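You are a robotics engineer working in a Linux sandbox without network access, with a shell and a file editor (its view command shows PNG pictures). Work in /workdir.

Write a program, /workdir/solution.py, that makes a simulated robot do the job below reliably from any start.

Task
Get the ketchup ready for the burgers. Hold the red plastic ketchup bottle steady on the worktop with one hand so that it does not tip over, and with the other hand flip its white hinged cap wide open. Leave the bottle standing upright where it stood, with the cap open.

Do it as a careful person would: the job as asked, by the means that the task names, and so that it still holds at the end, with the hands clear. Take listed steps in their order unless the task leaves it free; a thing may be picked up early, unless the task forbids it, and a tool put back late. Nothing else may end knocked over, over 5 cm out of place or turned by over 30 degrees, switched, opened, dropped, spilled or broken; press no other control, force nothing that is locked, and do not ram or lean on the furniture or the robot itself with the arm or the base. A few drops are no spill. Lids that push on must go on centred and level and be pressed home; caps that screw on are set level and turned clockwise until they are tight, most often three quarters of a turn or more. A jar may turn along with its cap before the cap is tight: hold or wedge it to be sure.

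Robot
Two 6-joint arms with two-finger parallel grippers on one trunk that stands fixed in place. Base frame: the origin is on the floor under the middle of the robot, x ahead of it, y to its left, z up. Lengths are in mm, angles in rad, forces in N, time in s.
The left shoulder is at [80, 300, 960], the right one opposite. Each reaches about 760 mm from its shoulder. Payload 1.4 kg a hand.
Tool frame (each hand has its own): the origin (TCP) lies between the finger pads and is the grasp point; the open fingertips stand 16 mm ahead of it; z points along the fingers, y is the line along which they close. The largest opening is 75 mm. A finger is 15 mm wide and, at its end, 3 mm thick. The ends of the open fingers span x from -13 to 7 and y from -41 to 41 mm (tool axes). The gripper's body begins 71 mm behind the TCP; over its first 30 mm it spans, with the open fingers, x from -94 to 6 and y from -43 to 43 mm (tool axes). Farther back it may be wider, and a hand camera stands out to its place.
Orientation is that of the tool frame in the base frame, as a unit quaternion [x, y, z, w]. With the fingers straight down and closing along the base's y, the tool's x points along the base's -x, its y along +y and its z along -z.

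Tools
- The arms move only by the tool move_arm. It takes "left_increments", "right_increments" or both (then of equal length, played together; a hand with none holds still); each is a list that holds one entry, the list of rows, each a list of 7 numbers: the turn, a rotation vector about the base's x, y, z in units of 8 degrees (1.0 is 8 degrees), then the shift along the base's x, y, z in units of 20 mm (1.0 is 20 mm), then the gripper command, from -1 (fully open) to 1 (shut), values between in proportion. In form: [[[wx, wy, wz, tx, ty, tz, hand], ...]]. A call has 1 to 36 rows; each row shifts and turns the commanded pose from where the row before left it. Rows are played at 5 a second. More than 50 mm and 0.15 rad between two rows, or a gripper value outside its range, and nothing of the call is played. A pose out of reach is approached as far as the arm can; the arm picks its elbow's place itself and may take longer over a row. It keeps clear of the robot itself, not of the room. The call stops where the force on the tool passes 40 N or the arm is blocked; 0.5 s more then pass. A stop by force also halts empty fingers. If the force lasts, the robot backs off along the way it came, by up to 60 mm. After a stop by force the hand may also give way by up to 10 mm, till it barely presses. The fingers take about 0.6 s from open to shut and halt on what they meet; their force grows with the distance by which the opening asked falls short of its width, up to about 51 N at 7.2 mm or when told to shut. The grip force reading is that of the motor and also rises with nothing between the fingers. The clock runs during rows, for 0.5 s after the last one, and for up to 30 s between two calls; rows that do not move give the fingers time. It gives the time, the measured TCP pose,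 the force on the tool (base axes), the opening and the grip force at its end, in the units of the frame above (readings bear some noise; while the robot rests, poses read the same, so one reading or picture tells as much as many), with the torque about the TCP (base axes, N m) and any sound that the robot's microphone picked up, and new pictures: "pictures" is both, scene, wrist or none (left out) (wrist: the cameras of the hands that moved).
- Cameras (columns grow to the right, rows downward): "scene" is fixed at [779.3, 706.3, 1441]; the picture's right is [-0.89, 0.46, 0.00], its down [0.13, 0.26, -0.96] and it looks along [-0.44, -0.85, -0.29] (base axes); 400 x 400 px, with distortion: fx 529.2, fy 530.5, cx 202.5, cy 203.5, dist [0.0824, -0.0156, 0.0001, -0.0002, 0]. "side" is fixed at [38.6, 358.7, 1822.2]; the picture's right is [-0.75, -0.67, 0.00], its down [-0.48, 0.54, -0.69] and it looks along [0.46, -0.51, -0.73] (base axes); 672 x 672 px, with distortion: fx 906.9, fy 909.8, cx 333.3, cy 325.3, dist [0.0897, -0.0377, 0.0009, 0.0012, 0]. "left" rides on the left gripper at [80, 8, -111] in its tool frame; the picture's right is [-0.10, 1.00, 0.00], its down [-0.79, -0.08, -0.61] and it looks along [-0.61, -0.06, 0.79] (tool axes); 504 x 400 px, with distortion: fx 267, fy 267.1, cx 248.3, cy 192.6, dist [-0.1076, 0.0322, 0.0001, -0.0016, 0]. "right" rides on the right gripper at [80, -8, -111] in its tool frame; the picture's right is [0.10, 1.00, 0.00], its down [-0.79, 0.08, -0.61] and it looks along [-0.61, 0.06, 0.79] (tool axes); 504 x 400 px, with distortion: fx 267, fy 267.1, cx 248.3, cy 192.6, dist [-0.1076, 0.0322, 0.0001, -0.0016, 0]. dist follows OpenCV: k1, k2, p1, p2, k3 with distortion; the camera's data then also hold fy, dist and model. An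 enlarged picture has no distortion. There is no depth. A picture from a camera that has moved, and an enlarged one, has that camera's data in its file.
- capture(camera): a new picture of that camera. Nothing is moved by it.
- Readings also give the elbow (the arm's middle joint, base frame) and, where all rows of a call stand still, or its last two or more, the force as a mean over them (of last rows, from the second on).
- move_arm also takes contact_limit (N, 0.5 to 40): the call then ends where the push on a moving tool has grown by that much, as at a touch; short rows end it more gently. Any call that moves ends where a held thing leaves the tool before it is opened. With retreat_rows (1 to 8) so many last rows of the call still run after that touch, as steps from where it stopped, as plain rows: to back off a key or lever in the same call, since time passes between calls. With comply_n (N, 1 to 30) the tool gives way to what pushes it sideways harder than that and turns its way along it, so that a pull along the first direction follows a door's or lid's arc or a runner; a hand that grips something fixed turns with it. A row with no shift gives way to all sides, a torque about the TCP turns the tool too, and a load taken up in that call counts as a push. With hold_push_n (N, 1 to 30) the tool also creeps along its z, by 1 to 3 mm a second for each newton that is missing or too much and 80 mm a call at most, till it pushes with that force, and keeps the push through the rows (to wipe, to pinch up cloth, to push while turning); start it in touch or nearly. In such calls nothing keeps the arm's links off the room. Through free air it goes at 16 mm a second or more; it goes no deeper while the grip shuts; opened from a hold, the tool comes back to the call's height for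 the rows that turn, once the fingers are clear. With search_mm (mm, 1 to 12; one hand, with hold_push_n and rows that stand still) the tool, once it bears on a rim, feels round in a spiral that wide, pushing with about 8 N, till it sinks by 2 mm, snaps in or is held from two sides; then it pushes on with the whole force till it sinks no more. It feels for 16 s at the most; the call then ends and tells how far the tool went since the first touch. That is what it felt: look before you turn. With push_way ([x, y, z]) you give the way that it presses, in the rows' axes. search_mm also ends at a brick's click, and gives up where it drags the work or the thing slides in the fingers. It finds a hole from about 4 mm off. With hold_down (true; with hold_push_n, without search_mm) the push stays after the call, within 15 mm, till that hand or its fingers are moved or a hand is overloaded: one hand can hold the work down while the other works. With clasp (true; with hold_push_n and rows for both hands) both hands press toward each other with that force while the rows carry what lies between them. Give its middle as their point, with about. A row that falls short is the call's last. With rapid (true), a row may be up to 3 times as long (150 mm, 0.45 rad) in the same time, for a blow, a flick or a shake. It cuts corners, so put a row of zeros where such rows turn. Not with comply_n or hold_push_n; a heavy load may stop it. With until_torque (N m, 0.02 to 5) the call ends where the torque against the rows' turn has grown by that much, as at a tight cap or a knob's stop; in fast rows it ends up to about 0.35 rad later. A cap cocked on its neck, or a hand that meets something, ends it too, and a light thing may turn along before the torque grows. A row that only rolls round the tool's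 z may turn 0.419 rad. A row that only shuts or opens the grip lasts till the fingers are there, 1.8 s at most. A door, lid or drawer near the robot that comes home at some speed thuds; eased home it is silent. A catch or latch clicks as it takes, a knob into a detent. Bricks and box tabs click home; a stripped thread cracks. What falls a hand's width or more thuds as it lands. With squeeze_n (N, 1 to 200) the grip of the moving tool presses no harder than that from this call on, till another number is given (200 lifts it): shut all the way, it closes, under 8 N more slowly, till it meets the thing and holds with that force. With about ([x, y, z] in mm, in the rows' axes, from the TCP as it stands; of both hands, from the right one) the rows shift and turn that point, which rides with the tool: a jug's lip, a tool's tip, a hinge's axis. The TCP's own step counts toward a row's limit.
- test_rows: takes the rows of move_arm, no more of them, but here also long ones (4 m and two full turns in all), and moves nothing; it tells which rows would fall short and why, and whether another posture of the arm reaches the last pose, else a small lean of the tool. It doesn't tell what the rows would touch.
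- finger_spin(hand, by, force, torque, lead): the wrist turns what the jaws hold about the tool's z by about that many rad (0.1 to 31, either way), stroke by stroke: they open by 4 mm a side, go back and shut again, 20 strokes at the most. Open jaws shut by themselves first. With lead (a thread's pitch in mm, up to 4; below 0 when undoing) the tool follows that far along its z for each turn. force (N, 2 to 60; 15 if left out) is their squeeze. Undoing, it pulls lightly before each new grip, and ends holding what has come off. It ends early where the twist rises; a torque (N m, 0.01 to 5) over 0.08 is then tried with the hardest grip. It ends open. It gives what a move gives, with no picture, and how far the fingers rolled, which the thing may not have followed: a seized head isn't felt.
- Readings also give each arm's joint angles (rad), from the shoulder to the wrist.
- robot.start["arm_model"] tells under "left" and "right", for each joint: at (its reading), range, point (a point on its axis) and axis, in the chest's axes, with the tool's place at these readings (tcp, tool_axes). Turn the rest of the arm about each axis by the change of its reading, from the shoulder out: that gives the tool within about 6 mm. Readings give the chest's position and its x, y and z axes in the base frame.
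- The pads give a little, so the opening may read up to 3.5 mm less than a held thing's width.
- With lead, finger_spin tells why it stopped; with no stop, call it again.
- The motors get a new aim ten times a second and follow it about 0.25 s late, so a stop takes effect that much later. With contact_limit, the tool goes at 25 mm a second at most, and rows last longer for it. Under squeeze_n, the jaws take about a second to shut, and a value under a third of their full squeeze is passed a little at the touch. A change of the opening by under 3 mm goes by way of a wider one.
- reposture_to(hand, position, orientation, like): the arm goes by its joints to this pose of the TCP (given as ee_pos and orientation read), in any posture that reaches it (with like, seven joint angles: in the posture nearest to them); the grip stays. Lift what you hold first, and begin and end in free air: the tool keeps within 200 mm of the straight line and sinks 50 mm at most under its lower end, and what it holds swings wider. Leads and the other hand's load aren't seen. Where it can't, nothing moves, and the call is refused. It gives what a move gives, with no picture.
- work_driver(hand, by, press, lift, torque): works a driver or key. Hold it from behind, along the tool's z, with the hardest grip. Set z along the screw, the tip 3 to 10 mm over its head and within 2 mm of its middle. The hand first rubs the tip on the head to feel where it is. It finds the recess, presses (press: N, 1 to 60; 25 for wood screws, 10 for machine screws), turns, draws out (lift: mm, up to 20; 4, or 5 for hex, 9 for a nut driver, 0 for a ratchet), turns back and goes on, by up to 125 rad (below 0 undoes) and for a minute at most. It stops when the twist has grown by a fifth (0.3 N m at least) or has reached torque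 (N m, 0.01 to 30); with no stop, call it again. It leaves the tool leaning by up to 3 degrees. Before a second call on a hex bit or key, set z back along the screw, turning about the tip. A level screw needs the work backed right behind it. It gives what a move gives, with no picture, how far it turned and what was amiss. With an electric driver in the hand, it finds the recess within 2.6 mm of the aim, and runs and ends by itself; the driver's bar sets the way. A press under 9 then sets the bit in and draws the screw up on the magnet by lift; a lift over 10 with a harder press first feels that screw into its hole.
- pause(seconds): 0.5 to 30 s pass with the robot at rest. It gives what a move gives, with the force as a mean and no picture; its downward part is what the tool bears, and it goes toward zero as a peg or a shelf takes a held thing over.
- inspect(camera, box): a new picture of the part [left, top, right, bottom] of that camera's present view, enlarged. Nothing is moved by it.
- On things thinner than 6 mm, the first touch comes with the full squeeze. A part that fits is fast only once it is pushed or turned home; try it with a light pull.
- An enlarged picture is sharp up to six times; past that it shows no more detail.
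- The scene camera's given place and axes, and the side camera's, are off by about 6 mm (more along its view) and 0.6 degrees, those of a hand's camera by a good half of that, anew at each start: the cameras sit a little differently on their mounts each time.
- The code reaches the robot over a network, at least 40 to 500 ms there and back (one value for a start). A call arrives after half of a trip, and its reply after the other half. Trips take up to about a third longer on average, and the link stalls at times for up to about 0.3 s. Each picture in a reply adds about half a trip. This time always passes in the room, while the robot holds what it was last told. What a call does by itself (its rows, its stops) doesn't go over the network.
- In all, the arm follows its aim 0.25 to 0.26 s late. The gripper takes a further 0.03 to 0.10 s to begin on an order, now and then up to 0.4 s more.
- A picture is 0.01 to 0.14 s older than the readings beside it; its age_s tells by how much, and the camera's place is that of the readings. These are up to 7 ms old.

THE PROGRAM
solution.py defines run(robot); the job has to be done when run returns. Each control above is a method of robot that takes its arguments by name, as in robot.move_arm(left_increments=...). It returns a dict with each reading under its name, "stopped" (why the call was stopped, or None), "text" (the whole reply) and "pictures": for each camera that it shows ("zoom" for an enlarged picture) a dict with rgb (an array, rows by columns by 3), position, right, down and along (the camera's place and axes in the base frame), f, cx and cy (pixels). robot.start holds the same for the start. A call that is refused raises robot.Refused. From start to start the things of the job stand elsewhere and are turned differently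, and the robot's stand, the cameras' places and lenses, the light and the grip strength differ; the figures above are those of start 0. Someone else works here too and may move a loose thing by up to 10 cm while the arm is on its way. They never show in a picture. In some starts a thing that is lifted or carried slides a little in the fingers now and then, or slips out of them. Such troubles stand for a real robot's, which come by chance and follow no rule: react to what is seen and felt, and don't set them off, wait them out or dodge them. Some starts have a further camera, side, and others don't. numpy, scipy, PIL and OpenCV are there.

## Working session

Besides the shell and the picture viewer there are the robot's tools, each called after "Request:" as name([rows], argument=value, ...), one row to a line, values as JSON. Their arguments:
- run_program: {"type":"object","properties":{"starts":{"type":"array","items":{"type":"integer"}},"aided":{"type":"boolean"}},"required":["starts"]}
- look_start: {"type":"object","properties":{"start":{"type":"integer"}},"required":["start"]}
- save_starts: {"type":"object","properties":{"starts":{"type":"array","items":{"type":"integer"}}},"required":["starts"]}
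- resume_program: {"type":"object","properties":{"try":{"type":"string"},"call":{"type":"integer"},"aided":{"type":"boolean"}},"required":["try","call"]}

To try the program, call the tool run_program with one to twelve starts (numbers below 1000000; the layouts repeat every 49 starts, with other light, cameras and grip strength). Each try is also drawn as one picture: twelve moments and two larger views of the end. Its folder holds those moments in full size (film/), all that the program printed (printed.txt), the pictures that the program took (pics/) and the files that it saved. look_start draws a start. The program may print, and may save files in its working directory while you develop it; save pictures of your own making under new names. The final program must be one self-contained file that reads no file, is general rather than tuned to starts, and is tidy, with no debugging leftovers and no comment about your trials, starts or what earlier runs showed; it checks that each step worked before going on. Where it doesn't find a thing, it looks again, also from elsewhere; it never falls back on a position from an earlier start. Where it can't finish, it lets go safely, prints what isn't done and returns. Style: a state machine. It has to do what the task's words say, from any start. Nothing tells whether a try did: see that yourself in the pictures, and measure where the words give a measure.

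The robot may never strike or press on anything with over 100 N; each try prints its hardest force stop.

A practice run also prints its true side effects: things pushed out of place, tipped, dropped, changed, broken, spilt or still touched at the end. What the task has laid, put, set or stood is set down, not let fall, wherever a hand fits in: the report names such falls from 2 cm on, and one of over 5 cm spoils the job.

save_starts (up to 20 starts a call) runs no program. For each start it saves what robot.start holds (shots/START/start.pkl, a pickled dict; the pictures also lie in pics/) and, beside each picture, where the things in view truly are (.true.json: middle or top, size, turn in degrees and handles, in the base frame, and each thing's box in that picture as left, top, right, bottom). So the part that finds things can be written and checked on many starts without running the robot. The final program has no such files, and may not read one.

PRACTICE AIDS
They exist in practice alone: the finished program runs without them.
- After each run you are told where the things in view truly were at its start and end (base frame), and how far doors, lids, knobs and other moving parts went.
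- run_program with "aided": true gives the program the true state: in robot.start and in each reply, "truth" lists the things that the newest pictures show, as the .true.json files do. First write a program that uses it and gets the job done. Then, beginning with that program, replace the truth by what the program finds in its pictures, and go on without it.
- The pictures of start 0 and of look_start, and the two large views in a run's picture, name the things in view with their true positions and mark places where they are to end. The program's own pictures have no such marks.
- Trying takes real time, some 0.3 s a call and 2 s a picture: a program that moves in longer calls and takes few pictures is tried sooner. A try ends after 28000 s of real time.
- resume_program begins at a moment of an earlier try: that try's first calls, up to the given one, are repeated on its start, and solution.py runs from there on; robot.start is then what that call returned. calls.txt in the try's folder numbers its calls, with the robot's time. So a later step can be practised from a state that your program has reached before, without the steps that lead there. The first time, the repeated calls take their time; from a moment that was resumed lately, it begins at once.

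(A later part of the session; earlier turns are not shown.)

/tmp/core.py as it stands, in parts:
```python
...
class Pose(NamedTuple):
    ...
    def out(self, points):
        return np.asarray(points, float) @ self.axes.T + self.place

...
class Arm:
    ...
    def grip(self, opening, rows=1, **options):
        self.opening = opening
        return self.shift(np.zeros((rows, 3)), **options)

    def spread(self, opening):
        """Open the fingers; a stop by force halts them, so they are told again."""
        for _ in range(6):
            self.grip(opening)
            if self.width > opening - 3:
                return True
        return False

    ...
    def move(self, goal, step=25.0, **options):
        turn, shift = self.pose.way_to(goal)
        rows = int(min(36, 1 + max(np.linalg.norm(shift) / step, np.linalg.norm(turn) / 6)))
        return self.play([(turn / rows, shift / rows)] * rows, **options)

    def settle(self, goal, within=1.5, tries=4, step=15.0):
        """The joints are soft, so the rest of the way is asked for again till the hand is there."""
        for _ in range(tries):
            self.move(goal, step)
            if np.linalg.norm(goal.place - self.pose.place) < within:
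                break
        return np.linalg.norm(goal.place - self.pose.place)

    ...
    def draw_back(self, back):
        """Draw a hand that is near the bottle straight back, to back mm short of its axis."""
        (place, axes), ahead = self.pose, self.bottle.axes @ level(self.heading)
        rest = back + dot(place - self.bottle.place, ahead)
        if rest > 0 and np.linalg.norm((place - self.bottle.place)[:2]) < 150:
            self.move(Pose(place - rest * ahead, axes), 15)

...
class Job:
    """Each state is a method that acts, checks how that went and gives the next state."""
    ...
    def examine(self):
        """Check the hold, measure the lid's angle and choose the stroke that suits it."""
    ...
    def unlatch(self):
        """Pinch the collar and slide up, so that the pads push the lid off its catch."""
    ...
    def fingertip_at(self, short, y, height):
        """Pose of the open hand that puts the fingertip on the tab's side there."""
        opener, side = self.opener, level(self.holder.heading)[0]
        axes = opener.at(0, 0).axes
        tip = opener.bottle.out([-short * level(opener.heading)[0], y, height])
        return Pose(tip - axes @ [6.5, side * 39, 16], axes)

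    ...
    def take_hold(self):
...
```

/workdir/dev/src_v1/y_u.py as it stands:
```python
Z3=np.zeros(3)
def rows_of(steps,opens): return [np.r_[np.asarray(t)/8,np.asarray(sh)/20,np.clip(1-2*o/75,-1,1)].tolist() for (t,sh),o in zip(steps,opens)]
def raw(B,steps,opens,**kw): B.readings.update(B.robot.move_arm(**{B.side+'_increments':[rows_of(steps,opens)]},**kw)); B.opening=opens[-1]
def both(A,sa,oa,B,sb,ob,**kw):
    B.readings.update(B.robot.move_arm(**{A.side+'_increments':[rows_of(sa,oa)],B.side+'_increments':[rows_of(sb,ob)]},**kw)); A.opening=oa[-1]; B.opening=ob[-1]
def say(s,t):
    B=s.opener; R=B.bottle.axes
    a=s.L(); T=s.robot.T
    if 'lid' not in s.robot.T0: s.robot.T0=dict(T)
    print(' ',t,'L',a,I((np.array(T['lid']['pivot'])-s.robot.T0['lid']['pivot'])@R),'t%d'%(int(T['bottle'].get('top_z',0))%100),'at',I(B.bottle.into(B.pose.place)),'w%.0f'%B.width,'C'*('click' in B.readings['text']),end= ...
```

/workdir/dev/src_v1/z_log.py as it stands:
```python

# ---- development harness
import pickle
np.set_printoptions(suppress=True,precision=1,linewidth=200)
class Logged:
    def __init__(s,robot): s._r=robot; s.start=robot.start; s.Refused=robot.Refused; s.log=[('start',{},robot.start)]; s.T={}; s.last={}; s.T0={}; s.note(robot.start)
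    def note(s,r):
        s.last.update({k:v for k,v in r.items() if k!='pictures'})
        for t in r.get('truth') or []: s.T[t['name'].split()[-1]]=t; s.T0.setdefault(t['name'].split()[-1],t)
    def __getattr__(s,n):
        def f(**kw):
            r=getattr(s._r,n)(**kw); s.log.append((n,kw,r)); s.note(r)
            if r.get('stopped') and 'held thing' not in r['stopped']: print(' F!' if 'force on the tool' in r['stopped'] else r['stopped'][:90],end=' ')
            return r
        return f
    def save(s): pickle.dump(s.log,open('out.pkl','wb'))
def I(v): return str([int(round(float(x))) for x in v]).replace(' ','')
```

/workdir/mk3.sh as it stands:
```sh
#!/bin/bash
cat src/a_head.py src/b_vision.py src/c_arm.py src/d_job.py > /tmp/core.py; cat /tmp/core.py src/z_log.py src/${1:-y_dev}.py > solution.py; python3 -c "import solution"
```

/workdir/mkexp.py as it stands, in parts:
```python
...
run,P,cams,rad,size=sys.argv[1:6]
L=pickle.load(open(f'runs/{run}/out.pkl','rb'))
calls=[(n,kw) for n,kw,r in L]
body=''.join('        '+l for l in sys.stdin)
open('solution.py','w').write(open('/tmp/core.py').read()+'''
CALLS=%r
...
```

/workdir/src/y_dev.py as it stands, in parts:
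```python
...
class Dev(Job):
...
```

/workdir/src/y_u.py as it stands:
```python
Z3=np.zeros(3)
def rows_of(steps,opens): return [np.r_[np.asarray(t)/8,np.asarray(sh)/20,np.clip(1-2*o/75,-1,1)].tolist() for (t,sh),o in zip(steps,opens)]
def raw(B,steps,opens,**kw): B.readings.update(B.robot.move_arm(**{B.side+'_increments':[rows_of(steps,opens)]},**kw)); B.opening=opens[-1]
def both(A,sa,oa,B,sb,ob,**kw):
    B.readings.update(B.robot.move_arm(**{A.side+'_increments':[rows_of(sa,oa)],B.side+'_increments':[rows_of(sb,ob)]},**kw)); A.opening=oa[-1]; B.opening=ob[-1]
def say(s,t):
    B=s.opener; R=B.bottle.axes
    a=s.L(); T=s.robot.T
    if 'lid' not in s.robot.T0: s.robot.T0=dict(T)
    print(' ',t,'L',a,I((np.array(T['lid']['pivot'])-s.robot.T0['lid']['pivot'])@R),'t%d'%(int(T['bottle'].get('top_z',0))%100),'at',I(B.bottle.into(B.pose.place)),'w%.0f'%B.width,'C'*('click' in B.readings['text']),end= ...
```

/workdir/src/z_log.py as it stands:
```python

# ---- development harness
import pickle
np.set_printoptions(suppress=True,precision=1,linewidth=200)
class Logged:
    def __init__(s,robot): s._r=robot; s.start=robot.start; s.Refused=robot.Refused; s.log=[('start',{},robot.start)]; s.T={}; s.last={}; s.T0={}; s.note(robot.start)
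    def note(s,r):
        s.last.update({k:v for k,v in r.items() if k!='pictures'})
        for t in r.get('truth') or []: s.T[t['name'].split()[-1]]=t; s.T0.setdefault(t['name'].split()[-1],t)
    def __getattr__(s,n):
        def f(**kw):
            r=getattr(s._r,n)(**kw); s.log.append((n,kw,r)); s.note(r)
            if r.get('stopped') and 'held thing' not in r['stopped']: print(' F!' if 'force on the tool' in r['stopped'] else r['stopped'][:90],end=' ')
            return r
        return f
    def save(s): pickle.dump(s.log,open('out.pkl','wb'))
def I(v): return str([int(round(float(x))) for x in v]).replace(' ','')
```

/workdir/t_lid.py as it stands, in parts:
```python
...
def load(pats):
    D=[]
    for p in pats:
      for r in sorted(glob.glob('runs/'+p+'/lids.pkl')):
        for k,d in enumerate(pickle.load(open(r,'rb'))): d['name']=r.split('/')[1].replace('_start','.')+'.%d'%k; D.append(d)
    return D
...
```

```bash
cd /workdir && cat > mkstate.py <<'E'
"""usage: mkstate.py RUN CALL < body : replays RUN's program offline up to CALL, embeds the job's state; body defines class X(Dev) with go(s)"""
import sys,pickle,types,io,contextlib,numpy as np
run,call=sys.argv[1],int(sys.argv[2])
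L=pickle.load(open(f'runs/{run}/out.pkl','rb'))
cache=f'/tmp/state_{run}_{call}.txt'
import os
if not os.path.exists(cache):
    m=types.ModuleType('m'); sys.modules['m']=m; exec(open(f'runs/{run}/solution.py').read(),m.__dict__)
    class Stop(BaseException): pass
    class Fake:
        start=L[0][2]; i=0
        class Refused(Exception): pass
        def __getattr__(s,n):
            def f(**kw):
                s.i+=1
                if s.i>call: raise Stop
                assert L[s.i][0]==n,(s.i,n,L[s.i][0]); return L[s.i][2]
            return f
    j=m.Dev(m.Logged(Fake())); j.data=[]
    with contextlib.redirect_stdout(io.StringIO()):
        try: j.run()
        except Stop: pass
    S=dict(holder=j.arms.index(j.holder),home=j.home.tolist(),turn_needed=float(j.turn_needed),turn_made=float(j.turn_made),lid_angle=j.lid_angle,
           arms=[dict(opening=float(a.opening),lean=a.lean.tolist(),mount=a.mount.tolist(),bottle=[x.tolist() for x in a.bottle],heading=float(a.heading),pitch=a.pitch) for a in j.arms],
           readings={k:v for k,v in j.holder.readings.items() if k.startswith(('left_','right_'))})
    open(cache,'w').write(repr(S))
open('solution.py','w').write(''.join(open(f).read() for f in ('/tmp/core.py','src/z_log.py','src/y_dev.py'))+sys.stdin.read()+'''
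from numpy import array
S=%s
def run(robot):
    r=Logged(robot); j=X(r); j.data=[]
    j.holder,j.opener=j.arms[S['holder']],j.arms[1-S['holder']]; j.home=np.array(S['home'])
    for k in ('turn_needed','turn_made','lid_angle'): setattr(j,k,S[k])
    j.holder.readings.update(S['readings'])
    for a,d in zip(j.arms,S['arms']):
        a.opening,a.heading,a.pitch=d['opening'],d['heading'],d['pitch']; a.lean,a.mount=np.array(d['lean']),np.array(d['mount']); a.bottle=Pose(*map(np.array,d['bottle']))
    try: j.go()
    finally: r.save()
'''%open(cache).read())
E
cat > /tmp/x1.py <<'E'
class X(Dev):
    def now(s): s.robot.capture(camera=s.opener.side); return s.robot.T['lid']['now']
    def regrip(s):
        H=s.holder; H.grip(56,2); H.grip(62,2); H.spread(75); ok=s.take_hold(); H.grip(H.width-3.5); print(' REGRIP',ok,H.width,end=' ')
    def reshut(s):
        B=s.opener
        for k in range(4):
            a=s.robot.T['lid']['now']
            if a<3: return True
            if a>50:
                for p in ((-3,-30,262),(-3,80,262),(-3,80,215),(-3,40,222),(-3,10,228),(-3,-5,222)): B.settle(Job.fingertip_at(s,*p),5,2)
            else:
                for p in ((20,-5,255),(-3,-5,255)): B.settle(Job.fingertip_at(s,*p),5,2)
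            B.settle(Job.fingertip_at(s,-3,-8,196),5,2); B.move(Job.fingertip_at(s,0,-8,245)); B.draw_back(65); s.examine()
        return False
    def go(s):
        s.examine()
        for k in range(8):
            s.regrip(); s.examine(); s.unlatch(); s.examine()
            if not s.reshut(): break
E
python3 mkstate.py 055_start4031 83 < /tmp/x1.py && python3 -c "import solution"
```

```text
(no output)
```

Request:
resume_program(try="055_start4031", call=83, aided=true)

```text
start 4031: the program ran to its end; ended at 289 s after 177 calls; force stops 3, the hardest at 40 N; side effects: ketchup tipped; ketchup was pushed out of place; picture: runs/066_start4031/film.png
truly, at the start (base frame, mm): tomato ketchup bottle middle [586.0, -27.0, 1008.0], turned 14.0 degrees; tomato ketchup bottle flip lid middle [586.0, -27.0, 1110.0], turned to -0.0 degrees (shut 0.0, open 150.0); kitchen roll middle [578.0, -417.0, 1025.0], turned -60.0 degrees; dish brush middle [550.0, -625.0, 930.0], turned -78.0 degrees; bun top middle [831.0, 282.0, 931.0]; serving platter middle [832.0, 225.0, 920.0], turned -90.0 degrees
truly, at the end (base frame, mm): tomato ketchup bottle middle [723.0, -68.0, 934.0]; tomato ketchup bottle flip lid middle [654.0, 5.0, 932.0], turned to -0.0 degrees (shut 0.0, open 150.0); kitchen roll middle [578.0, -417.0, 1025.0], turned -60.0 degrees; bun top middle [831.0, 169.0, 931.0]; serving platter middle [832.0, 225.0, 920.0], turned -90.0 degrees; bun top middle [831.0, 282.0, 931.0]; mayonnaise tub middle [982.0, -203.0, 946.0], turned -89.0 degrees
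truly, parts that move: tomato ketchup bottle flip lid turns from 0 (shut) to 150 (open) degrees: -0 at the start, -0 to 73.3 on the way, -0 at the end

LID 0/0 fit 93 [-9,2,114] 17N  38 REGRIP False 71.1  H10 [3,1,177]; F!   [9,-1,204]; 37 REGRIP False 71.0  H10 [3,1,179];  [0,1,232]; 41 REGRIP False 71.0  H10 [3,0,178]; F!   [11,-2,217]; 40 REGRIP False 72.2  H10 [2,0,179];  [-1,2,233]; 45 34 REGRIP True 40.2 
LID 0/0 fit 66 [-9,3,118] 20N  H10 [3,1,180];  [-2,2,228];
LID 0/3 fit 67 [-9,2,120] 22N  41 34 REGRIP True 40.1 
LID 48/54 fit 62 [-10,2,117] 19N  H10 [2,0,177];  [-5,7,203];
LID 33/36 fit 69 [-10,3,115] 17N 
LID 1/0 fit 72 [-10,1,114] 17N  40 REGRIP False 71.8  H10 [3,0,175]; F!   [56,22,180]; 0 REGRIP False 71.8  H10 [3,0,180];  [2,-1,189];
```

```bash
cd /workdir && wc -c dev/[efgh]*.py src/x_*.py src/y_r*.py src/y_u.py| tr '\n' ' '; for r in 004 005 006 007 008 009 010 011 012 013; do d=$(ls -d runs/${r}_* | head -1); echo "== $d $(ls $d | tr '\n' ' ')"; head -c 500 $d/printed.txt; done
```

```text
  938 dev/e1.py   781 dev/e2.py   414 dev/e2b.py   513 dev/e3.py   366 dev/e4.py   317 dev/e5.py   648 dev/e6.py   683 dev/e7.py   685 dev/e8.py   155 dev/e9.py   897 dev/f1.py   736 dev/f2.py  1008 dev/f3.py  1975 dev/g1.py   577 dev/g2.py   637 dev/g3.py   719 dev/g4.py   673 dev/g5.py  1142 dev/g6.py  2096 dev/g7.py  2759 dev/g8.py  1176 dev/g9.py  2026 dev/h1.py  1037 dev/h2.py  1064 dev/h3.py   614 src/x_1.py   662 src/x_2.py   836 src/x_3.py  3881 src/x_base.py   457 src/y_r1.py  1790 src/y_r2.py   792 src/y_r3.py   699 src/y_r4.py   408 src/y_r5.py   653 src/y_r6.py  1977 src/y_r7.py  1882 src/y_r8.py  3004 src/y_rand.py  2488 src/y_rs.py   847 src/y_u.py 45012 total == runs/004_start0 calls.txt film film.png out.pkl pics printed.txt solution.py 
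[{'name': 'tomato ketchup bottle', 'centre': [514.0, 23.0, 1008.0], 'size': [82.0, 52.0, 195.0], 'yaw': 153.0, 'tilt': 0, 'foot_top_z': [910.0, 1105.0]}, {'name': 'tomato ketchup bottle flip lid', 'centre': [514.0, 23.0, 1110.0], 'handles': [[524.0, 43.0, 1107.0]], 'moves': 'turns', 'axis': [0.89, -0.45, 0.0], 'pivot': [505.0, 5.0, 1107.0], 'now': -0.0, 'shut_open': [0.0, 150.0]}, {'name': 'kitchen roll', 'centre': [478.0, -517.0, 1025.0], 'size': [112.0, 112.0, 230.0], 'yaw': -60.0, 'tilt': 0, == runs/005_start0 calls.txt film film.png out.pkl pics printed.txt solution.py 
up l t1.9 [ 299.5  301.1 1034.7] err [  1.6  -0.3 -45.3] [0.  0.1 0. ] F [-2.4, 0.6, -3.9] w 75.0 0.1  
up r t4.0 [ 295.6 -300.3 1031.8] err [  0.5   0.  -48.2] [-0.   0.2 -0.1] F [-2.7, 0.2, -2.5] w 75.3 0.2  
clock: 4.0
left_ee_pos: [299.6, 301.0, 1034.8]
left_orientation: [0.001, 1.0, 0.003, 0.005]
left_contact_force: [-2.1, 1.0, -1.9]
left_wrist_torque: [0.0, -0.07, 0.03]
left_grip_width: 75.0
left_grasp_force: 0.0
left_joint angles: [0.0, 0.052, 0.0, 1.55, 1.527, 1.576, -0.002]
left_elbow: == runs/006_start0 calls.txt film film.png out.pkl pics printed.txt solution.py 
up l t1.7 [ 297.2  301.  1005.3] err [-0.7 -0.4 -4.7] [0.  0.8 0.1] F [1.1, 0.2, -0.9] w 75.0 0.0  
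up r t3.7 [ 293.7 -300.3 1006.7] err [-1.4  0.  -3.3] [-0.   0.7 -0.1] F [-1.7, 1.1, -1.5] w 75.3 0.0  
pre l t7.5 [ 407.    78.8 1038.2] err [-0.1  1.3  8.2] [-0.8 -0.6 -0.1] F [-3.1, 1.6, 1.4] w 75.0 0.0  
pre r t11.4 [ 437.7  -72.2 1137.2] err [ 0.8 -3.3  7.2] [ 0.6 -0.2 -0.6] F [-2.5, -2.3, -0.9] w 75.3 0.1  
pre l t12.7 [430.4  63.  995.3] err [-3.4 -0.9 -4.7] [ 0.3  0.4 -0.1] F [-4.8, 3.7, -== runs/007_start0 calls.txt film film.png out.pkl pics printed.txt solution.py 
{'name': 'tomato ketchup bottle', 'centre': [516.0, 28.0, 1009.0], 'corners': [[554.0, 34.0, 1031.0], [497.0, 61.0, 1030.0], [476.0, 20.0, 941.0], [535.0, -9.0, 942.0]], 'top_z': 1123.0} {'name': 'tomato ketchup bottle flip lid', 'centre': [518.0, 33.0, 1109.0], 'handles': [[527.0, 52.0, 1105.0]], 'moves': 'turns', 'axis': [0.9, -0.44, 0.01], 'pivot': [509.0, 14.0, 1107.0], 'now': -0.0, 'shut_open': [0.0, 150.0]}
pre r t23.9 [ 501.5   -2.3 1122.7] err [ 1.7  0.3 -2.3] [ 0.1 -0.7 -0.4] F [1.0, 1.== runs/008_start0 calls.txt film film.png out.pkl pics printed.txt solution.py 
 l t19.9 [ 511.    22.4 1000.5] err [ 1.   2.5 -0.1] [-0.  -0.1  0. ] F [-3.6, 5.8, -1.5] w 75.0 0.0  
 l t21.0 [ 509.8   20.4 1000.8] err [-0.2  0.5  0.2] [ 0.1 -0.1 -0.1] F [-2.2, 3.6, -0.3] w 75.0 0.1  
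grip l t24.4 [ 509.7   20.4 1000.4] err [-0.1  0.  -0.4] [-0.2  0.3  0.3] F [-4.3, 4.0, 0.2] w 49.1 4.4  
3 l t26.3 [ 510.7   22.6 1000.1] err [ 0.9  2.2 -0.7] [-0.9  0.6  1.2] F [-2.0, 3.3, -0.4] w 49.0 5.5  
{'name': 'tomato ketchup bottle', 'centre': [517.0, 29.0, 1008.0], 'corners': [[555.== runs/009_start0 calls.txt film film.png out.pkl pics printed.txt solution.py 
 l t20.5 [508.1  24.1 995. ] err [ 3.9  2.3 -5.6] [0.5 0.6 0.1] F [6.1, -0.4, -0.9] w 75.0 0.0  
 l t21.6 [503.7  20.9 998. ] err [-0.5 -0.9 -2.6] [ 0.1  0.3 -0.2] F [1.1, 0.3, -1.3] w 75.0 0.1  
 l t22.7 [ 503.4   21.2 1000.8] err [-0.8 -0.6  0.2] [-0.2  0.  -0.1] F [4.0, -2.7, 0.0] w 75.0 0.0  
   TRUE t24.6 w65.9 [514, 23, 1008] 153.0 0 lid [514, 23, 1110] piv [505, 5, 1107] tab [524, 43, 1107] -0.0
   TRUE t26.9 w61.9 [514, 23, 1008] 153.0 0 lid [514, 23, 1110] piv [505, 5, 1107] tab [524, 4== runs/010_start0 calls.txt film film.png out.pkl pics printed.txt solution.py 
 l t21.5 [ 508.2   19.  1000.3] err [ 5.8  0.8 -0.3] [ 0.1 -0.  -0.2] F [4.2, 0.3, -0.5] w 75.0 0.0  
   TRUE t21.5 w75.0 [514, 23, 1008] 153.0 0 lid [514, 23, 1110] piv [505, 5, 1107] tab [524, 43, 1107] -0.0
 l t24.2 [498.8  13.7 993.1] err [-0.9  0.9 -7.5] [ 0.7  0.9 -0.2] F [3.7, -1.6, 0.2] w 75.0 0.0  
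   TRUE t24.2 w75.0 [514, 23, 1008] 153.0 0 lid [514, 23, 1110] piv [505, 5, 1107] tab [524, 43, 1107] -0.0
 l t26.8 [495.9  10.  997.1] err [-2.   0.7 -3.4] [-0.   0.5  0.2] F [2.4, -1.8, -0== runs/011_start0 calls.txt film film.png out.pkl pics printed.txt solution.py 
grip r t32.4 [ 518.8   33.7 1117.8] err [0.2 0.4 0.1] [-0.1 -0.  -0.5] F [-1.3, -2.0, -1.7] w 58.0 0.0  
 r t33.6 [ 521.3   34.2 1116.8] err [-2.2  3.4  6.1] [ 0.6 -0.3  0.1] F [3.0, 2.8, 3.5] w 58.0 0.1  
 r t34.8 [ 523.6   31.4 1110.2] err [ 0.1  0.6 -0.5] [ 0.3 -0.   0. ] F [6.2, 2.3, 3.8] w 58.0 0.1  
   TRUE t34.8 w41.2 [516, 28, 1009] SOFT 1123.0 lid [518, 32, 1109] piv [509, 14, 1106] tab [528, 51, 1105] -0.0
grip r t39.1 [ 528.3   31.3 1118. ] err [ 4.7 -0.1  7.8] [ 0.8 -1.8 -0. ] F [3.2== runs/012_start0 calls.txt film film.png out.pkl pics printed.txt solution.py 
grip r t32.4 [ 518.8   33.7 1117.8] err [0.2 0.4 0.1] [-0.1 -0.  -0.5] F [-1.3, -2.0, -1.7] w 58.0 0.0  
 r t33.6 [ 521.2   31.8 1106.8] err [-0.5  4.5  0.6] [0.3 0.1 0.1] F [3.2, 3.0, 3.5] w 58.0 0.1  
 r t34.7 [ 522.6   27.3 1102. ] err [ 0.9  0.  -4.2] [ 0.2  0.5 -0. ] F [3.2, 1.5, -0.7] w 58.0 0.1  
 r t35.8 [ 521.7   26.3 1101.6] err [ 0.  -1.  -4.6] [-0.5  0.7  0.1] F [-3.3, -0.6, -4.4] w 58.0 0.1  
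 r t36.9 [ 523.7   26.2 1106.2] err [ 2.  -1.1 -0. ] [-0.1 -0.2  0. ] F [1.8, -0.6, -1.1] w== runs/013_start0 calls.txt film film.png out.pkl pics printed.txt solution.py 
   TRUE t28.5 w75.0 [514, 23, 1008] 153.0 0 lid [514, 23, 1110] piv [505, 5, 1107] tab [524, 43, 1107] -0.0
grip r t30.4 [ 519.9   17.8 1104.6] err [ 0.2  0.6 -1.4] [-0.1  0.  -0.1] F [0.5, 0.0, 0.7] w 46.0 0.1  
   TRUE t30.4 w75.0 [514, 23, 1008] 153.0 0 lid [514, 23, 1110] piv [505, 5, 1107] tab [524, 43, 1107] -0.0
grip r t32.6 [ 519.8   17.8 1104.5] err [ 0.1  0.6 -1.5] [-0.   0.1  0. ] F [0.1, 0.3, 0.0] w 41.8 0.1  
   TRUE t32.6 w75.0 [514, 23, 1008] 153.0 0 lid [514, 23, 1110] piv [505, 
```

```bash
cd /workdir && for f in dev/e3.py dev/e6.py dev/e7.py dev/f1.py dev/f3.py dev/g2.py dev/g4.py dev/g6.py src/x_1.py src/x_3.py src/y_r7.py src/y_r8.py; do echo "== $f"; cat $f; done
```

```text
== dev/e3.py
def exp(d):
    d.cap('scene')
    c=np.array([514,23,0.])
    p,R=d.pose('left')
    d.goto('left',p-5*R[:,1],R)
    d.cap('left')
    for f in (3,6,10,15,20,28,40):
        d.setgrip('left',1,squeeze_n=f); d.go('left',[d.cmd['left']]*5,tag=str(f))
        d.zoom('scene',c+1030*UP,120); print(d.thing('bottle'))
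    d.setgrip('left',-1)
    d.zoom('scene',c+1030*UP,120); print(d.thing('bottle'))
    d.go('left',[(p-5*R[:,1]-100*hd(-27),R)],step=10)
    d.zoom('scene',c+1030*UP,120); print(d.thing('bottle'))
== dev/e6.py
def exp(d):
    d.grip['left']=1
    d.cap('scene');d.cap('side')
    c=np.array([518,32,1115.])
    p,R=d.pose('right')
    d.width('right',58)
    d.goto('right',p-5.5*R[:,1]-11.5*UP-4*hd(63),R,tol=1,n=4)
    d.zoom('scene',c,60); d.cap('right'); d.tt()
    d.setgrip('right',1,squeeze_n=25)
    d.zoom('scene',c,60); d.cap('right'); d.tt()
    d.cmd['right']=d.pose('right'); p,R=d.pose('right'); t=hd(63)
    def arc(a):
        a=np.radians(a); return p+(20*np.cos(a)-4*np.sin(a)-20)*t+(20*np.sin(a)+4*np.cos(a)-4)*UP
    for a in (10,20,30,45,60,90):
        d.go('right',[(arc(a),R)],step=2,tag=str(a));
        d.zoom('scene',c,60); d.tt()
== dev/e7.py
def exp(d):
    d.cap('scene');d.cap('side')
    c=np.array([514,23,1115.]); R=ori(63,20)
    p=np.array([523.7-4,26.2-9,1106.])
    d.goto('right',p+20*UP-30*hd(63),R,n=1,quiet=True)
    d.width('right',58,quiet=True)
    d.goto('right',p,R,tol=1,n=5,quiet=True)
    d.zoom('scene',c,60); d.tt()
    for w in (46,42,38,34):
        d.width('right',w); d.zoom('scene',c,60); d.tt()
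    d.cmd['right']=d.pose('right'); p,R=d.pose('right'); t=hd(63)
    def arc(a):
        a=np.radians(a); return p+(20*np.cos(a)-4*np.sin(a)-20)*t+(20*np.sin(a)+4*np.cos(a)-4)*UP
    for a in (15,30,45,60,90):
        d.go('right',[(arc(a),R)],step=2,tag=str(a))
        d.zoom('scene',c,60); d.tt()
== dev/f1.py
def exp(d):
    b=d.thing('bottle'); c=np.array([*b['centre'][:2],0]); h=(b['yaw']+90)%180-90; hb=h-b['yaw']
    d.S['cal']={k:calib(d.cams[k],*d.pose(k),75) for k in ('left','right')}; print(d.S['cal'])
    d.S['b']={k:(c+910*UP,Rz(b['yaw'])) for k in ('left','right')}; d.S['hb']=hb; d.S['c']=c
    for k in ('left','right'):
        p,R=d.cmd[k]; d.go(k,[([p[0]-10,p[1],1010],R)],quiet=True)
    d.goto('left',c+1030*UP-120*hd(h),ori(h,15),quiet=True,n=1)
    d.goto('right',c+1100*UP-100*hd(h+90),ori(h+90,15),quiet=True,n=1)
    see(d,'left'); see(d,'right')
    d.goto('right',*rel(d,'right',195*UP-55*hd(hb+90),hb+90,10),quiet=True); see(d,'right')
    d.goto('left',*rel(d,'left',92*UP-75*hd(hb),hb,15),quiet=True); see(d,'left',False)
    d.goto('left',*rel(d,'left',92*UP-8*hd(hb),hb,15),quiet=True,step=12,n=4,tol=1); see(d,'left',False)
    print(loc(d,'left'),loc(d,'right')); d.tt()
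== dev/f3.py
def arc(a,p0):
    piv=np.array([0,20,197.]); return piv+Rot.from_euler('x',-a,degrees=True).apply(np.array(p0,float)-piv)
def exp(d):
    hb=d.S['hb']; c=d.S['c']+1115*UP; H=hb+90
    d.goto('left',*rel(d,'left',95*UP-8*hd(hb),hb,15),quiet=True,n=2,tol=1); see(d,'left',False); print(loc(d,'left'))
    d.width('right',60,quiet=True)
    d.goto('right',*rel(d,'right',205*UP-50*hd(H),H,3),quiet=True,tol=1); see(d,'right',False); print(loc(d,'right'))
    for i in range(2):
        d.goto('right',*rel(d,'right',204*UP+0*hd(H),H,3),quiet=True,tol=.7,step=10); see(d,'right',False); print(loc(d,'right'))
    d.zoom('scene',c,60); d.tt()
    d.setgrip('right',1,squeeze_n=20); d.zoom('scene',c,60); d.tt(); see(d,'right',False,zmin=110); print(loc(d,'right'))
    p0=loc(d,'right'); off=d.cmd['right'][0]-d.pose('right')[0]
    for a in (20,45,75,105,135):
        p,R=rel(d,'right',arc(a,p0),H,3)
        d.go('right',[(p+off,d.cmd['right'][1])],step=3);d.zoom('scene',c,60); d.tt(); print(loc(d,'right'))
== dev/g2.py
def exp(d):
    p,R=d.cmd['left']; d.go('left',[([p[0]-10,p[1],1010],R)],quiet=True)
    P=np.array([560,230,1200.]); v=P-np.array(d.cams['scene']['position']); v/=np.linalg.norm(v)
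    z=np.cross(UP,v); z/=np.linalg.norm(z)
    d.goto('left',P,ori(np.degrees(np.arctan2(z[1],z[0])),0),n=1)
    y=-v; R=np.c_[np.cross(y,z),y,z]
    d.goto('left',P,R); d.zoom('scene',P-80*z-20*R[:,0],150)
    x=v; R=np.c_[x,np.cross(z,x),z]
    d.goto('left',P,R); d.zoom('scene',P-80*z,150)
    d.width('left',40); d.zoom('scene',P-80*z,150)
    d.width('left',0); d.zoom('scene',P-80*z,150)
== dev/g4.py
def exp(d):
    V=start_no(d.robot)//49; print('V',V)
    c,hb,H=prepare(d); cc=c+1115*UP
    def look(): d.zoom('scene',cc,70); d.tt()
    def wait(n):
        for i in range(n): d.took('p',d.robot.pause(seconds=1)); look()
    look(); piv0=np.array(d.thing('lid')['pivot'])
    d.setgrip('right',1,squeeze_n=200); look()
    p0=loc(d,'right'); corr=np.zeros(3)
    for a in range(4,50,4):
        p,R=rel(d,'right',arc(a,p0),H,6+a)
        both(d,{'right':(p+corr-(8 if V<3 else 0)*UP,R)},3); look()
        e=np.array(d.thing('lid')['pivot'])-piv0; e[2]=0; corr-=.7*e
        if d.thing('lid')['now']>{0:30,1:5,2:18,3:30}[V] or d.r['right_grip_width']<30: break
    d.setgrip('left',1,squeeze_n=30); look(); wait(2)
== dev/g6.py
def exp(d):
    V=start_no(d.robot)//49; print('V',V)
    c,hb,H=prepare(d,lp=3); cc=c+1115*UP
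    def look(): d.zoom('scene',cc,70); d.tt(); print('      loc',loc(d,'right'),d.r['right_grip_width'],d.r['right_contact_force'])
    p0=loc(d,'right'); look()
    if V<4:
        d.setgrip('right',1,squeeze_n=15 if V==3 else 200); dn=[20,35,50,0][V]
        if dn: d.go('right',[rel(d,'right',p0-dn*UP,H,3)],step=10)
        look(); d.setgrip('left',1,squeeze_n=30); look()
        if d.r['right_grip_width']>30:
            p,R=rel(d,'right',arc(16,p0),H,3+16); both(d,{'right':(p-dn*UP,R)},2); look()
    elif V==4:
        d.setgrip('right',1,squeeze_n=200); d.width('left',58)
        p,R=rel(d,'right',arc(16,p0),H,3+16); rr=d.rows('right',[d.cmd['right']]*1+[(p,R)],turn=8.1); d.grip['left']=1-2*40/75
        d.took('',d.robot.move_arm(right_increments=[rr],left_increments=[d.rows('left',[d.cmd['left']]*len(rr))])); d.show('right',''); look()
    else:
        d.width('right',50); d.setgrip('left',1,squeeze_n=30); look()
        p,R=rel(d,'right',p0,H,3+24); d.grip['right']=1
        both(d,{'right':(p,R)},3,squeeze_n=200); look()
== src/x_1.py
def exp(x,no):
    z,back={26:(180,0),75:(174,0),33:(180,8),34:(174,8),0:(180,0),19:(174,0),11:(180,8),30:(174,8)}[no]
    x.start(90); A,B,H=x.hold,x.lid,x.H; print('z',z,'back',back)
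    def near(): return track(B,0,(3,.5,1),135,(170,50),False)
    B.settle(B.at(back,z+6,H,22)); near(); x.brief('rigid')
    A.grip(0,squeeze_n=25)
    for k in range(2):
        B.opening=56; B.settle(B.at(back,z,H,22)); near(); B.settle(B.at(back,z,H,22))
        B.grip(0,squeeze_n=200); x.brief('pinch')
        B.play([(np.zeros(3),15*UP)]*6); x.brief('pull')
        B.grip(56); a=x.brief('let go')
        if a>10: break
== src/x_3.py
def exp(x,no):
    kind,z,back,n={26:('R',186,0,4),21:('R',194,0,4),33:('R',201,0,4),34:('R',194,0,2),0:('R',186,0,4),19:('R',194,0,4),11:('R',201,0,4),30:('R',194,0,2),
       17:('L',174,10,0),36:('L',178,17,0),25:('L',172,4,0),38:('L',172,-4,0)}[no]
    x.start(90,58,25); A,B,H=x.hold,x.lid,x.H; print(kind,z,back,n)
    front=abs(wrap(H-90))<45; p=22 if kind=='L' else 2 if front else 30
    A.grip(0,squeeze_n=25)
    for k in range(3):
        B.opening=60
        if k: B.settle(B.at(55,205,H,22),3,2)
        x.near(); B.settle(B.at(back,z,H,p)); B.opening=52; x.near(); B.settle(B.at(back,z,H,p)); x.brief('pre')
        if kind=='R': raw(B,arc_steps(B,30,n),[52]+[26]*(n-1),squeeze_n=200,rapid=n<4)
        else: B.grip(26,2,squeeze_n=200)
        x.brief('act')
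        B.grip(60); a=x.brief('let go')
        if a>8: break
== src/y_r7.py
def hold(s):
    B=s.opener; B.opening=56; s.front=level(B.heading)[1]>0; s.spot=(4,176) if s.front else (-17,184)
    B.settle(B.at(45,s.spot[1]+2),3,2); B.track_neck(); B.settle(B.at(*s.spot),2,3); s.robot.T0=dict(s.robot.T)
    s.anchor=s.holder.pose; return Job.hold(s)
def pinch(s,k):
    B=s.opener
    if k: B.settle(B.at(45,s.spot[1]+2),3,2); B.track_neck(); B.settle(B.at(*s.spot),2,3)
    print(' H',I(s.loc()),end='')
    B.opening=22; B.play([(Z3,Z3)]+[(Z3,20*UP)]*3,squeeze_n=200); say(s,''); B.opening=56
    B.play([(Z3,20*UP)]); B.spread(56); s.draw_back(B,62); a=s.standoff(); print(' ->',a); return a
def on_lid(s,angle,pitch):
    axes=s.opener.at(0,0,pitch).axes
    return Pose(s.opener.bottle.out(lid_middle(angle))+axes@[2,0,0],axes)
def crank(s,a):
    B=s.opener; way=np.sign(level(B.heading)[1])
    pitches=[p for p in range(-10,31,5) if B.strain(s.on_lid(70,p))<0.8 or -10<=p<=B.pitch]
    p0,p1=(min(pitches),max(pitches))[::int(way)]
    B.settle(s.on_lid(a,p0),2,4); say(s,'at'); B.grip(28,squeeze_n=12); say(s,'grip')
    held=B.pose.into(B.bottle.out(lid_middle(a))); a0=a
    for k in range(8):
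        if B.width<33: break
        to=min(a+45,175); axes=B.at(0,0,np.interp(to,[a0,150],[p0,p1])).axes
        B.move(Pose(B.bottle.out(lid_middle(to))-axes@held,axes),6)
        q=B.bottle.into(B.pose.out(held))-HINGE; a=np.degrees(np.arctan2(q[1],q[2]))+90-11.3
        print(' %d/%d r%d'%(a,s.L(),np.hypot(q[1],q[2])),end='')
        if s.robot.T['lid']['now']>149: break
    B.spread(56); s.draw_back(B,75); a=s.standoff(); print(' ->',a); return a
def examine(s):
    B=s.opener
    for k in range(4):
        a=pinch(s,k)
        if a>5: break
    else: return State.END
    for k in range(3):
        if a>140: break
        a=crank(s,a)
    return State.RELEASE
Dev.hold=hold; Dev.examine=examine; Dev.on_lid=on_lid
def verify(s):
    A=s.holder; A.settle(A.at(100,205),5,2); s.keep(A,A.track_neck()); return State.END
Dev.verify=verify
== src/y_r8.py
WANT=90; FAR=(110,150); ON_BODY=(6,112); SPOT=(3,181); W=28
def hold(s):
    B=s.opener; B.opening=60
    B.settle(B.at(45,SPOT[1]+2),3,2); B.track_neck(); B.settle(B.at(*SPOT),2,3); s.robot.T0=dict(s.robot.T)
    s.anchor=s.holder.pose; return Job.hold(s)
def pinch(s,k):
    B=s.opener
    if k: B.opening=60; B.settle(B.at(45,SPOT[1]+2),3,2); B.track_neck(); B.settle(B.at(*SPOT),2,3)
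    print(' H',I(s.loc()),end='')
    raw(B,[(Z3,Z3)]*2+[(Z3,10*UP)]*2,[W,W,64,64],squeeze_n=200); print(' S' if B.readings['stopped'] else '',end=''); say(s,'')
    if B.width<55: B.play([(Z3,15*UP)]); B.spread(64)
    s.draw_back(B,62); a=s.standoff(); print(' ->',a); return a
def finger(s,y,z,past=0,pitch=None):
    B=s.opener; axes=B.at(0,0,pitch).axes; side=np.sign(level(s.holder.heading)[0])
    return Pose(B.bottle.out([past*level(B.heading)[0],y,z])-axes@[6.5,side*39,16],axes)
def lift(s):
    B=s.opener; B.opening=75; Y=B.bottle.axes[:,1]; p=min(B.pitch,10)
    B.settle(finger(s,-34,176,-15,p),3,2); B.track_neck(); B.settle(finger(s,-22,172,2,p),1.5,3); say(s,'under')
    B.play([(Z3,30*UP+8*Y)]*3); say(s,'lift'); s.draw_back(B,62); a=s.standoff(); print(' ->',a); return a
def push(s):
    B=s.opener; B.opening=75
    B.settle(finger(s,-30,214,-10),4,2); B.settle(finger(s,-20,212,3),2,3); say(s,'pre'); B.settle(finger(s,30,213,3),4,2,8); say(s,'mid'); B.settle(finger(s,44,207,3),3,2,6); say(s,'end')
    B.move(finger(s,20,250,-5)); s.draw_back(B,75); a=s.standoff(); print(' ->',a); return a
def examine(s):
    for k in range(4):
        a=pinch(s,k)
        if a>5: break
    else: return State.END
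    for k in range(4):
        if a>140: break
        a=lift(s) if a<55 else push(s)
    return State.RELEASE
def verify(s):
    A=s.holder; A.settle(A.at(100,205),5,2); s.keep(A,A.track_neck()); return State.END
Dev.hold=hold; Dev.examine=examine; Dev.verify=verify
```

```bash
cd /workdir && python3 trace.py 066_start4031 both 72 112 | cut -c1-150; python3 - <<'E'
import pickle
L=pickle.load(open('runs/066_start4031/out.pkl','rb'))
print([i for i,(n,k,r) in enumerate(L) if 'click' in r['text']])
E
```

```text
72    truth [580.0, -32.0, 1008.0] [560.0, -33.0, 1105.0] 92 0.0 0.9 1105.0
72 r 1 [0,0,0] [0,-1,0] -> [576,-95,1034] [81,-5,1] w75 F [-1,0,1] 
74 r 5 [-1,0,0] [10,62,-9] -> [585,-34,1029] [81,-4,0] w75 F [-6,-2,0] 
75 r 1 [0,1,0] [2,1,-4] -> [587,-33,1025] [81,-4,1] w75 F [-7,-2,0] 
77 r 1 [0,-1,0] [-4,-2,1] -> [585,-34,1022] [81,-4,1] w75 F [8,1,1] 
78 r 1 [0,-1,0] [-2,-1,4] -> [585,-34,1022] [81,-4,0] w75 F [5,0,1] 
79 r 1 [0,0,0] [-1,-1,4] -> [584,-35,1024] [81,-5,0] w75 F [6,1,-1] 
80 r 1 [0,0,0] [-1,0,2] -> [583,-35,1026] [81,-5,0] w75 F [5,1,-2] 
81 r 1 [0,0,0] [0,0,0] -> [581,-36,1026] [81,-4,1] w40 F [0,1,0] 
82 r 1 [0,0,0] [0,0,0] -> [580,-36,1026] [81,-4,1] w40 F [0,0,1] 
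83 l 1 [2,4,1] [-2,2,5] -> [570,22,1138] [-78,12,3] w75 F [0,0,1] 
84 l 1 [1,2,1] [4,-1,-10] -> [573,22,1129] [-78,13,1] w75 F [-13,2,-7] 
87 l 4 [0,0,0] [5,-23,-45] -> [578,1,1084] [-77,13,1] w62 F [1,1,1] 
88    truth [577.0, -32.0, 1007.0] [556.0, -31.0, 1104.0] 91 0.02 0.5 1104.0
90 l 4 [0,0,0] [7,-45,3] -> [585,-44,1087] [-77,13,2] w62 F [-13,5,-5] 
91 l 5 [0,0,0] [0,0,45] -> [587,-49,1114] [-78,9,6] w26 F [-2,0,-1] stopped in row 4 (left hand): the held t
92 l 1 [0,0,0] [0,0,15] -> [584,-48,1135] [-77,9,6] w62 F [-6,3,-3] 
93 l 1 [0,0,0] [0,0,0] -> [584,-48,1135] [-78,9,6] w62 F [-6,2,-2] 
94 l 5 [0,0,0] [-14,64,0] -> [575,14,1120] [-77,10,5] w62 F [9,-3,3] 
95 r 1 [0,-1,0] [3,-2,-2] -> [581,-35,1028] [81,-5,0] w40 F [-5,0,0] 
96 l 1 [2,4,0] [-3,2,9] -> [566,18,1146] [-78,12,3] w75 F [-12,2,-6] 
97 l 2 [1,2,1] [5,-1,-16] -> [572,17,1128] [-78,13,1] w75 F [-7,1,-3] 
100    truth [580.0, -32.0, 1008.0] [561.0, -33.0, 1105.0] 92 0.0 3.9 1106.0
100 r 2 [0,0,0] [0,0,0] -> [581,-34,1028] [81,-5,0] w56 F [-5,-1,0] 
101    truth [580.0, -32.0, 1009.0] [561.0, -33.0, 1106.0] 92 0.0 47.7 1108.0
101 r 2 [0,0,0] [0,0,0] -> [582,-35,1026] [81,-4,0] w62 F [-4,0,1] 
102 r 1 [0,0,0] [0,0,0] -> [582,-35,1026] [81,-4,0] w75 F [-4,-1,0] 
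103 r 5 [0,0,0] [-8,-61,5] -> [578,-95,1022] [81,-4,0] w75 F [0,0,0] 
104 r 1 [0,0,0] [-4,0,9] -> [574,-95,1032] [82,-5,0] w75 F [6,1,-1] 
106 r 5 [0,1,-1] [13,61,-4] -> [582,-39,1039] [81,-4,0] w75 F [-7,-1,1] 
107 r 1 [0,1,0] [6,5,-11] -> [588,-33,1025] [81,-4,1] w75 F [-10,-2,1] 
108 r 1 [0,-1,0] [0,-1,3] -> [589,-34,1027] [81,-4,1] w75 F [-9,-2,0] 
110 r 1 [0,0,0] [-4,-2,1] -> [587,-35,1025] [81,-4,1] w75 F [2,0,1] 
111 r 1 [0,0,0] [-2,-1,4] -> [586,-36,1023] [80,-4,1] w75 F [6,1,-1] 
112 r 1 [0,0,0] [-1,-1,5] -> [584,-36,1027] [81,-4,1] w75 F [5,1,-3] 
[18, 49, 65, 136, 159]
```

```bash
cd /workdir && python3 - <<'E'
import pickle,glob,re
for f in ['runs/066_start4031/out.pkl']+sorted(glob.glob('runs/05[1-5]*/out.pkl')):
    L=pickle.load(open(f,'rb'))
    P=[i for i,(n,k,r) in enumerate(L) if k.get('squeeze_n')==200]
    C=[i for i,(n,k,r) in enumerate(L) if 'click' in r['text']]
    print(f[5:-8],open(f.replace('out.pkl','printed.txt')).read().split(':')[0][:20].strip(),P,'clicks',C)
print([l for l in pickle.load(open('runs/066_start4031/out.pkl','rb'))[18][2]['text'].split('\n') if 'click' in l])
E
```

```text
066_start4031 LID 0/0 fit 93 [-9, [17, 34, 49, 65, 91, 123, 158, 174] clicks [18, 49, 65, 136, 159]
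051_start2001 right 25 -30 0 [44] clicks []
051_start2002 right 10 -60 0 [44] clicks []
051_start2004 left 0 -110 20 [43] clicks []
051_start2005 left -25 -100 20 [45] clicks [45]
051_start2009 left -60 -100 10 [39] clicks [39]
051_start2011 left -55 60 0 [43] clicks []
051_start2014 left -70 50 0 [43, 70] clicks [70]
051_start2015 left -35 -110 0 [42, 71, 100] clicks [42, 100]
051_start2017 left -10 -110 0 [43, 71, 101, 130, 159, 187, 215] clicks [44, 71, 72, 215]
051_start2018 right 50 100 20 [45] clicks []
054_start2014 left -70 50 0 [45] clicks []
054_start2015 left -40 -110 0 [72, 100, 129] clicks [72, 73, 101]
054_start2017 left -15 -110 10 [44] clicks []
054_start3048 right 40 -60 0 [43, 71] clicks []
054_start3050 right 60 -30 0 [45, 74] clicks []
054_start3055 left -30 50 0 [45] clicks []
054_start3058 right 30 -30 0 [45] clicks []
054_start3059 left -25 50 0 [42] clicks []
054_start3067 right 70 -40 0 [72] clicks [72]
054_start3085 right 35 -30 0 [44] clicks []
055_start4018 left -60 -100 10 [43] clicks [43]
055_start4020 left -55 60 0 [46, 73, 99] clicks [46]
055_start4021 left -60 60 20 [45] clicks [46]
055_start4023 left -70 50 0 [47] clicks [47]
055_start4024 left -40 -110 0 [45, 75] clicks [75, 76]
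055_start4025 right 5 -60 0 [41] clicks []
055_start4026 left -15 -110 0 [43] clicks []
055_start4031 right 70 110 10 [45, 91, 120, 150, 181, 210, 238, 267, 296, 327, 355, 384, 411, 440] clicks [45, 74, 91, 327, 356, 384]
055_start4040 right 40 100 10 [44] clicks [44]
055_start4045 left -70 60 10 [44] clicks []
055_start4049 right 50 -30 0 [46] clicks []
055_start4059 right 25 -30 0 [44] clicks [44, 45]
['heard: click, click']
```

```bash
cd /workdir && python3 - <<'E'
import pickle,cv2,numpy as np
L=pickle.load(open('runs/066_start4031/out.pkl','rb'))
ims=[(i,r['pictures']['right']['rgb']) for i,(n,k,r) in enumerate(L) if n=='capture' and 'right' in r['pictures']]
print([i for i,_ in ims])
M=pickle.load(open('runs/055_start4031/out.pkl','rb'))
im0=[(i,r['pictures']['right']['rgb']) for i,(n,k,r) in enumerate(M) if n=='capture' and 'right' in r['pictures']]
print([i for i,_ in im0])
for i,_ in ims[:5]: print([t for t in L[i][2]['truth'] if t['name'].endswith('bottle')])
cv2.imwrite('pics/a.png',np.hstack([im0[3][1][::-1,::-1],ims[0][1][::-1,::-1],ims[4][1][::-1,::-1]])[...,::-1])
E
```

```text
[10, 25, 42, 57, 73, 76, 105, 109, 150, 166]
[10, 18, 20, 22, 25, 468]
[{'name': 'tomato ketchup bottle', 'centre': [585.0, -34.0, 1008.0], 'corners': [[610.0, -7.0, 1016.0], [570.0, 0.0, 940.0], [558.0, -62.0, 940.0], [599.0, -69.0, 1016.0]], 'top_z': 1106.0}]
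[{'name': 'tomato ketchup bottle', 'centre': [580.0, -32.0, 1008.0], 'corners': [[601.0, -63.0, 1015.0], [600.0, 0.0, 1015.0], [558.0, -1.0, 940.0], [560.0, -64.0, 940.0]], 'top_z': 1105.0}]
[{'name': 'tomato ketchup bottle', 'centre': [580.0, -32.0, 1008.0], 'corners': [[601.0, -63.0, 1015.0], [600.0, 0.0, 1015.0], [558.0, -1.0, 940.0], [560.0, -64.0, 940.0]], 'top_z': 1105.0}]
[{'name': 'tomato ketchup bottle', 'centre': [580.0, -32.0, 1008.0], 'corners': [[601.0, -63.0, 1015.0], [599.0, 0.0, 1015.0], [558.0, -1.0, 940.0], [560.0, -65.0, 940.0]], 'top_z': 1105.0}]
[{'name': 'tomato ketchup bottle', 'centre': [580.0, -32.0, 1008.0], 'corners': [[601.0, -63.0, 1015.0], [599.0, 0.0, 1015.0], [558.0, -2.0, 940.0], [560.0, -65.0, 940.0]], 'top_z': 1105.0}]
```

View /workdir/pics/a.png

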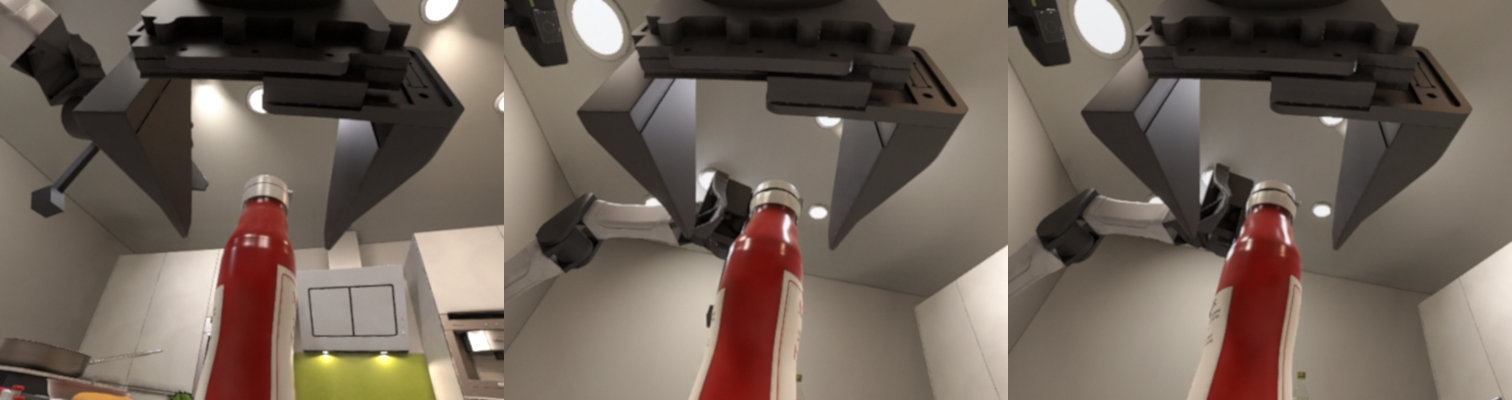

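```bash
cd /workdir && for f in runs/05[0145]*/printed.txt runs/04[5-9]*/printed.txt; do grep -o "[0-9 ]* away \[[-0-9,]*\]" $f | head -2 | tr '\n' ' '; done; echo; grep -l RESTART runs/0[45]*/printed.txt | while read f; do echo $f; grep -A1 RESTART $f | cut -c1-150; done
```

```text
 74 away [12,-1,0]  63 away [12,11,0]  90 away [-7,-11,-2]  89 away [5,1,2]  85 away [2,1,-1]  81 away [-2,-6,0]  75 away [-23,-9,2]  77 away [-10,1,0]  80 away [0,-6,-1]  86 away [-1,-7,1]  76 away [-5,13,0]  79 away [6,1,-3]  83 away [2,3,-1]  88 away [2,1,1]  81 away [7,0,-1]  79 away [5,-6,0]  85 away [8,-3,-3]  84 away [24,5,-3]  87 away [6,-5,-2]  75 away [0,1,0]  78 away [-3,-1,2]  77 away [6,-2,-1]  80 away [-7,-3,0]  8 96 90 away [29,69,6]  86 84 86 away [27,65,6]  84 away [7,1,-1]  70 away [7,6,0]  78 away [0,-1,0]  72 away [2,4,-3]  82 away [3,-4,0]  81 away [-7,5,-1]  67 away [5,8,-1]  85 away [4,5,-2]  82 away [11,-2,-2]  65 away [4,29,0]  68 away [-5,-1,-3]  73 away [-2,33,-2]  78 away [-9,4,-2]  89 away [18,-23,-3]  82 away [-18,-11,0]  83 away [19,-21,1]  65 24 85 away [19,-22,0]  88 away [-31,32,-2]  79 away [-22,12,-1]  85 away [-29,-11,-3]  80 away [-2,0,0]  75 away [-12,26,-1]  83 away [-5,0,-3]  77 away [7,37,-1]  79 away [-7,7,-1]  76 away [-9,15,0]  82 away [0,-4,0]  81 away [-11,1,-1]  80 away [25,-1,-2]  81 away [1,-2,-2]  86 away [14,6,-3]  83 away [4,9,-2]  76 away [-13,13,0]  69 away [-10,5,1]  89 away [13,-11,-4]  80 away [11,2,-3]  86 away [-5,10,-1]  83 away [0,0,0]  89 away [-1,-2,0] 
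runs/049_start10/printed.txt
LID 142/147 fit 56 [9,0,117]  tilt [2,3]/ [-2,3] 42; tilt [3,3]/ [-1,3] 39; tilt [2,2]/ [-3,5] 32; 76 away [-9,15,0] [-12,15,2];RESTART
right 40 -60 0: 64 96 73 77 66 41
runs/049_start11/printed.txt
right 45 100 20: 59 100 96 90 75<MOVED [-10,59,0] > 0RESTART
right 45 100 20: 58 100 93 90 76 55
runs/049_start15/printed.txt
right 60 -50 20: 95 88 77 89<MOVED [30,-17,0] > 22RESTART
right 60 -50 20: 93 86 76 91 76 49
runs/049_start18/printed.txt
LID 138/144 fit 42 [8,-1,117]  tilt [0,1]/ [2,3] 42; tilt [0,0]/ [1,3] 44; tilt [-1,1]/ [1,3] 40; 83 away [4,9,-2] [0,10,2];RESTART
right 70 -40 20: 92 100 90 87 77 57
runs/049_start19/printed.txt
left -60 -100 20: 88 99 94 90<MOVED [-100,-8,0] > 0RESTART
left -60 -100 20: 89 97 98 88 58 42
runs/049_start20/printed.txt
right 35 -30 0: 72 93 92<MOVED [-84,-55,0] > 24 29 21RESTART
right 20 -30 0: 58 80 85 90 78 55
runs/049_start22/printed.txt
right 40 100 10: 72 100 96 92 83<MOVED [12,59,0] > 0RESTART
right 40 100 10: 70 100 96 91 85 51
--
LID 150/153 fit 81 [-9,-1,117]  tilt [2,-2]/ [2,-1] 44; 86 away [-5,10,-1] [-8,7,2];RESTART
right 40 100 10: 72 100 89 88 78 36
runs/051_start2014/printed.txt
LID 120/120 fit 93 [-84,-3,184] RESTART
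left -70 60 0: 91 86 98 80 75 47 turn -69/-70 ;
runs/054_start3067/printed.txt
right 70 -40 0: 100 92 95 91 56 14RESTART
right 70 -40 0: 100 92 97 90 55 40 turn 72/70 ;
```

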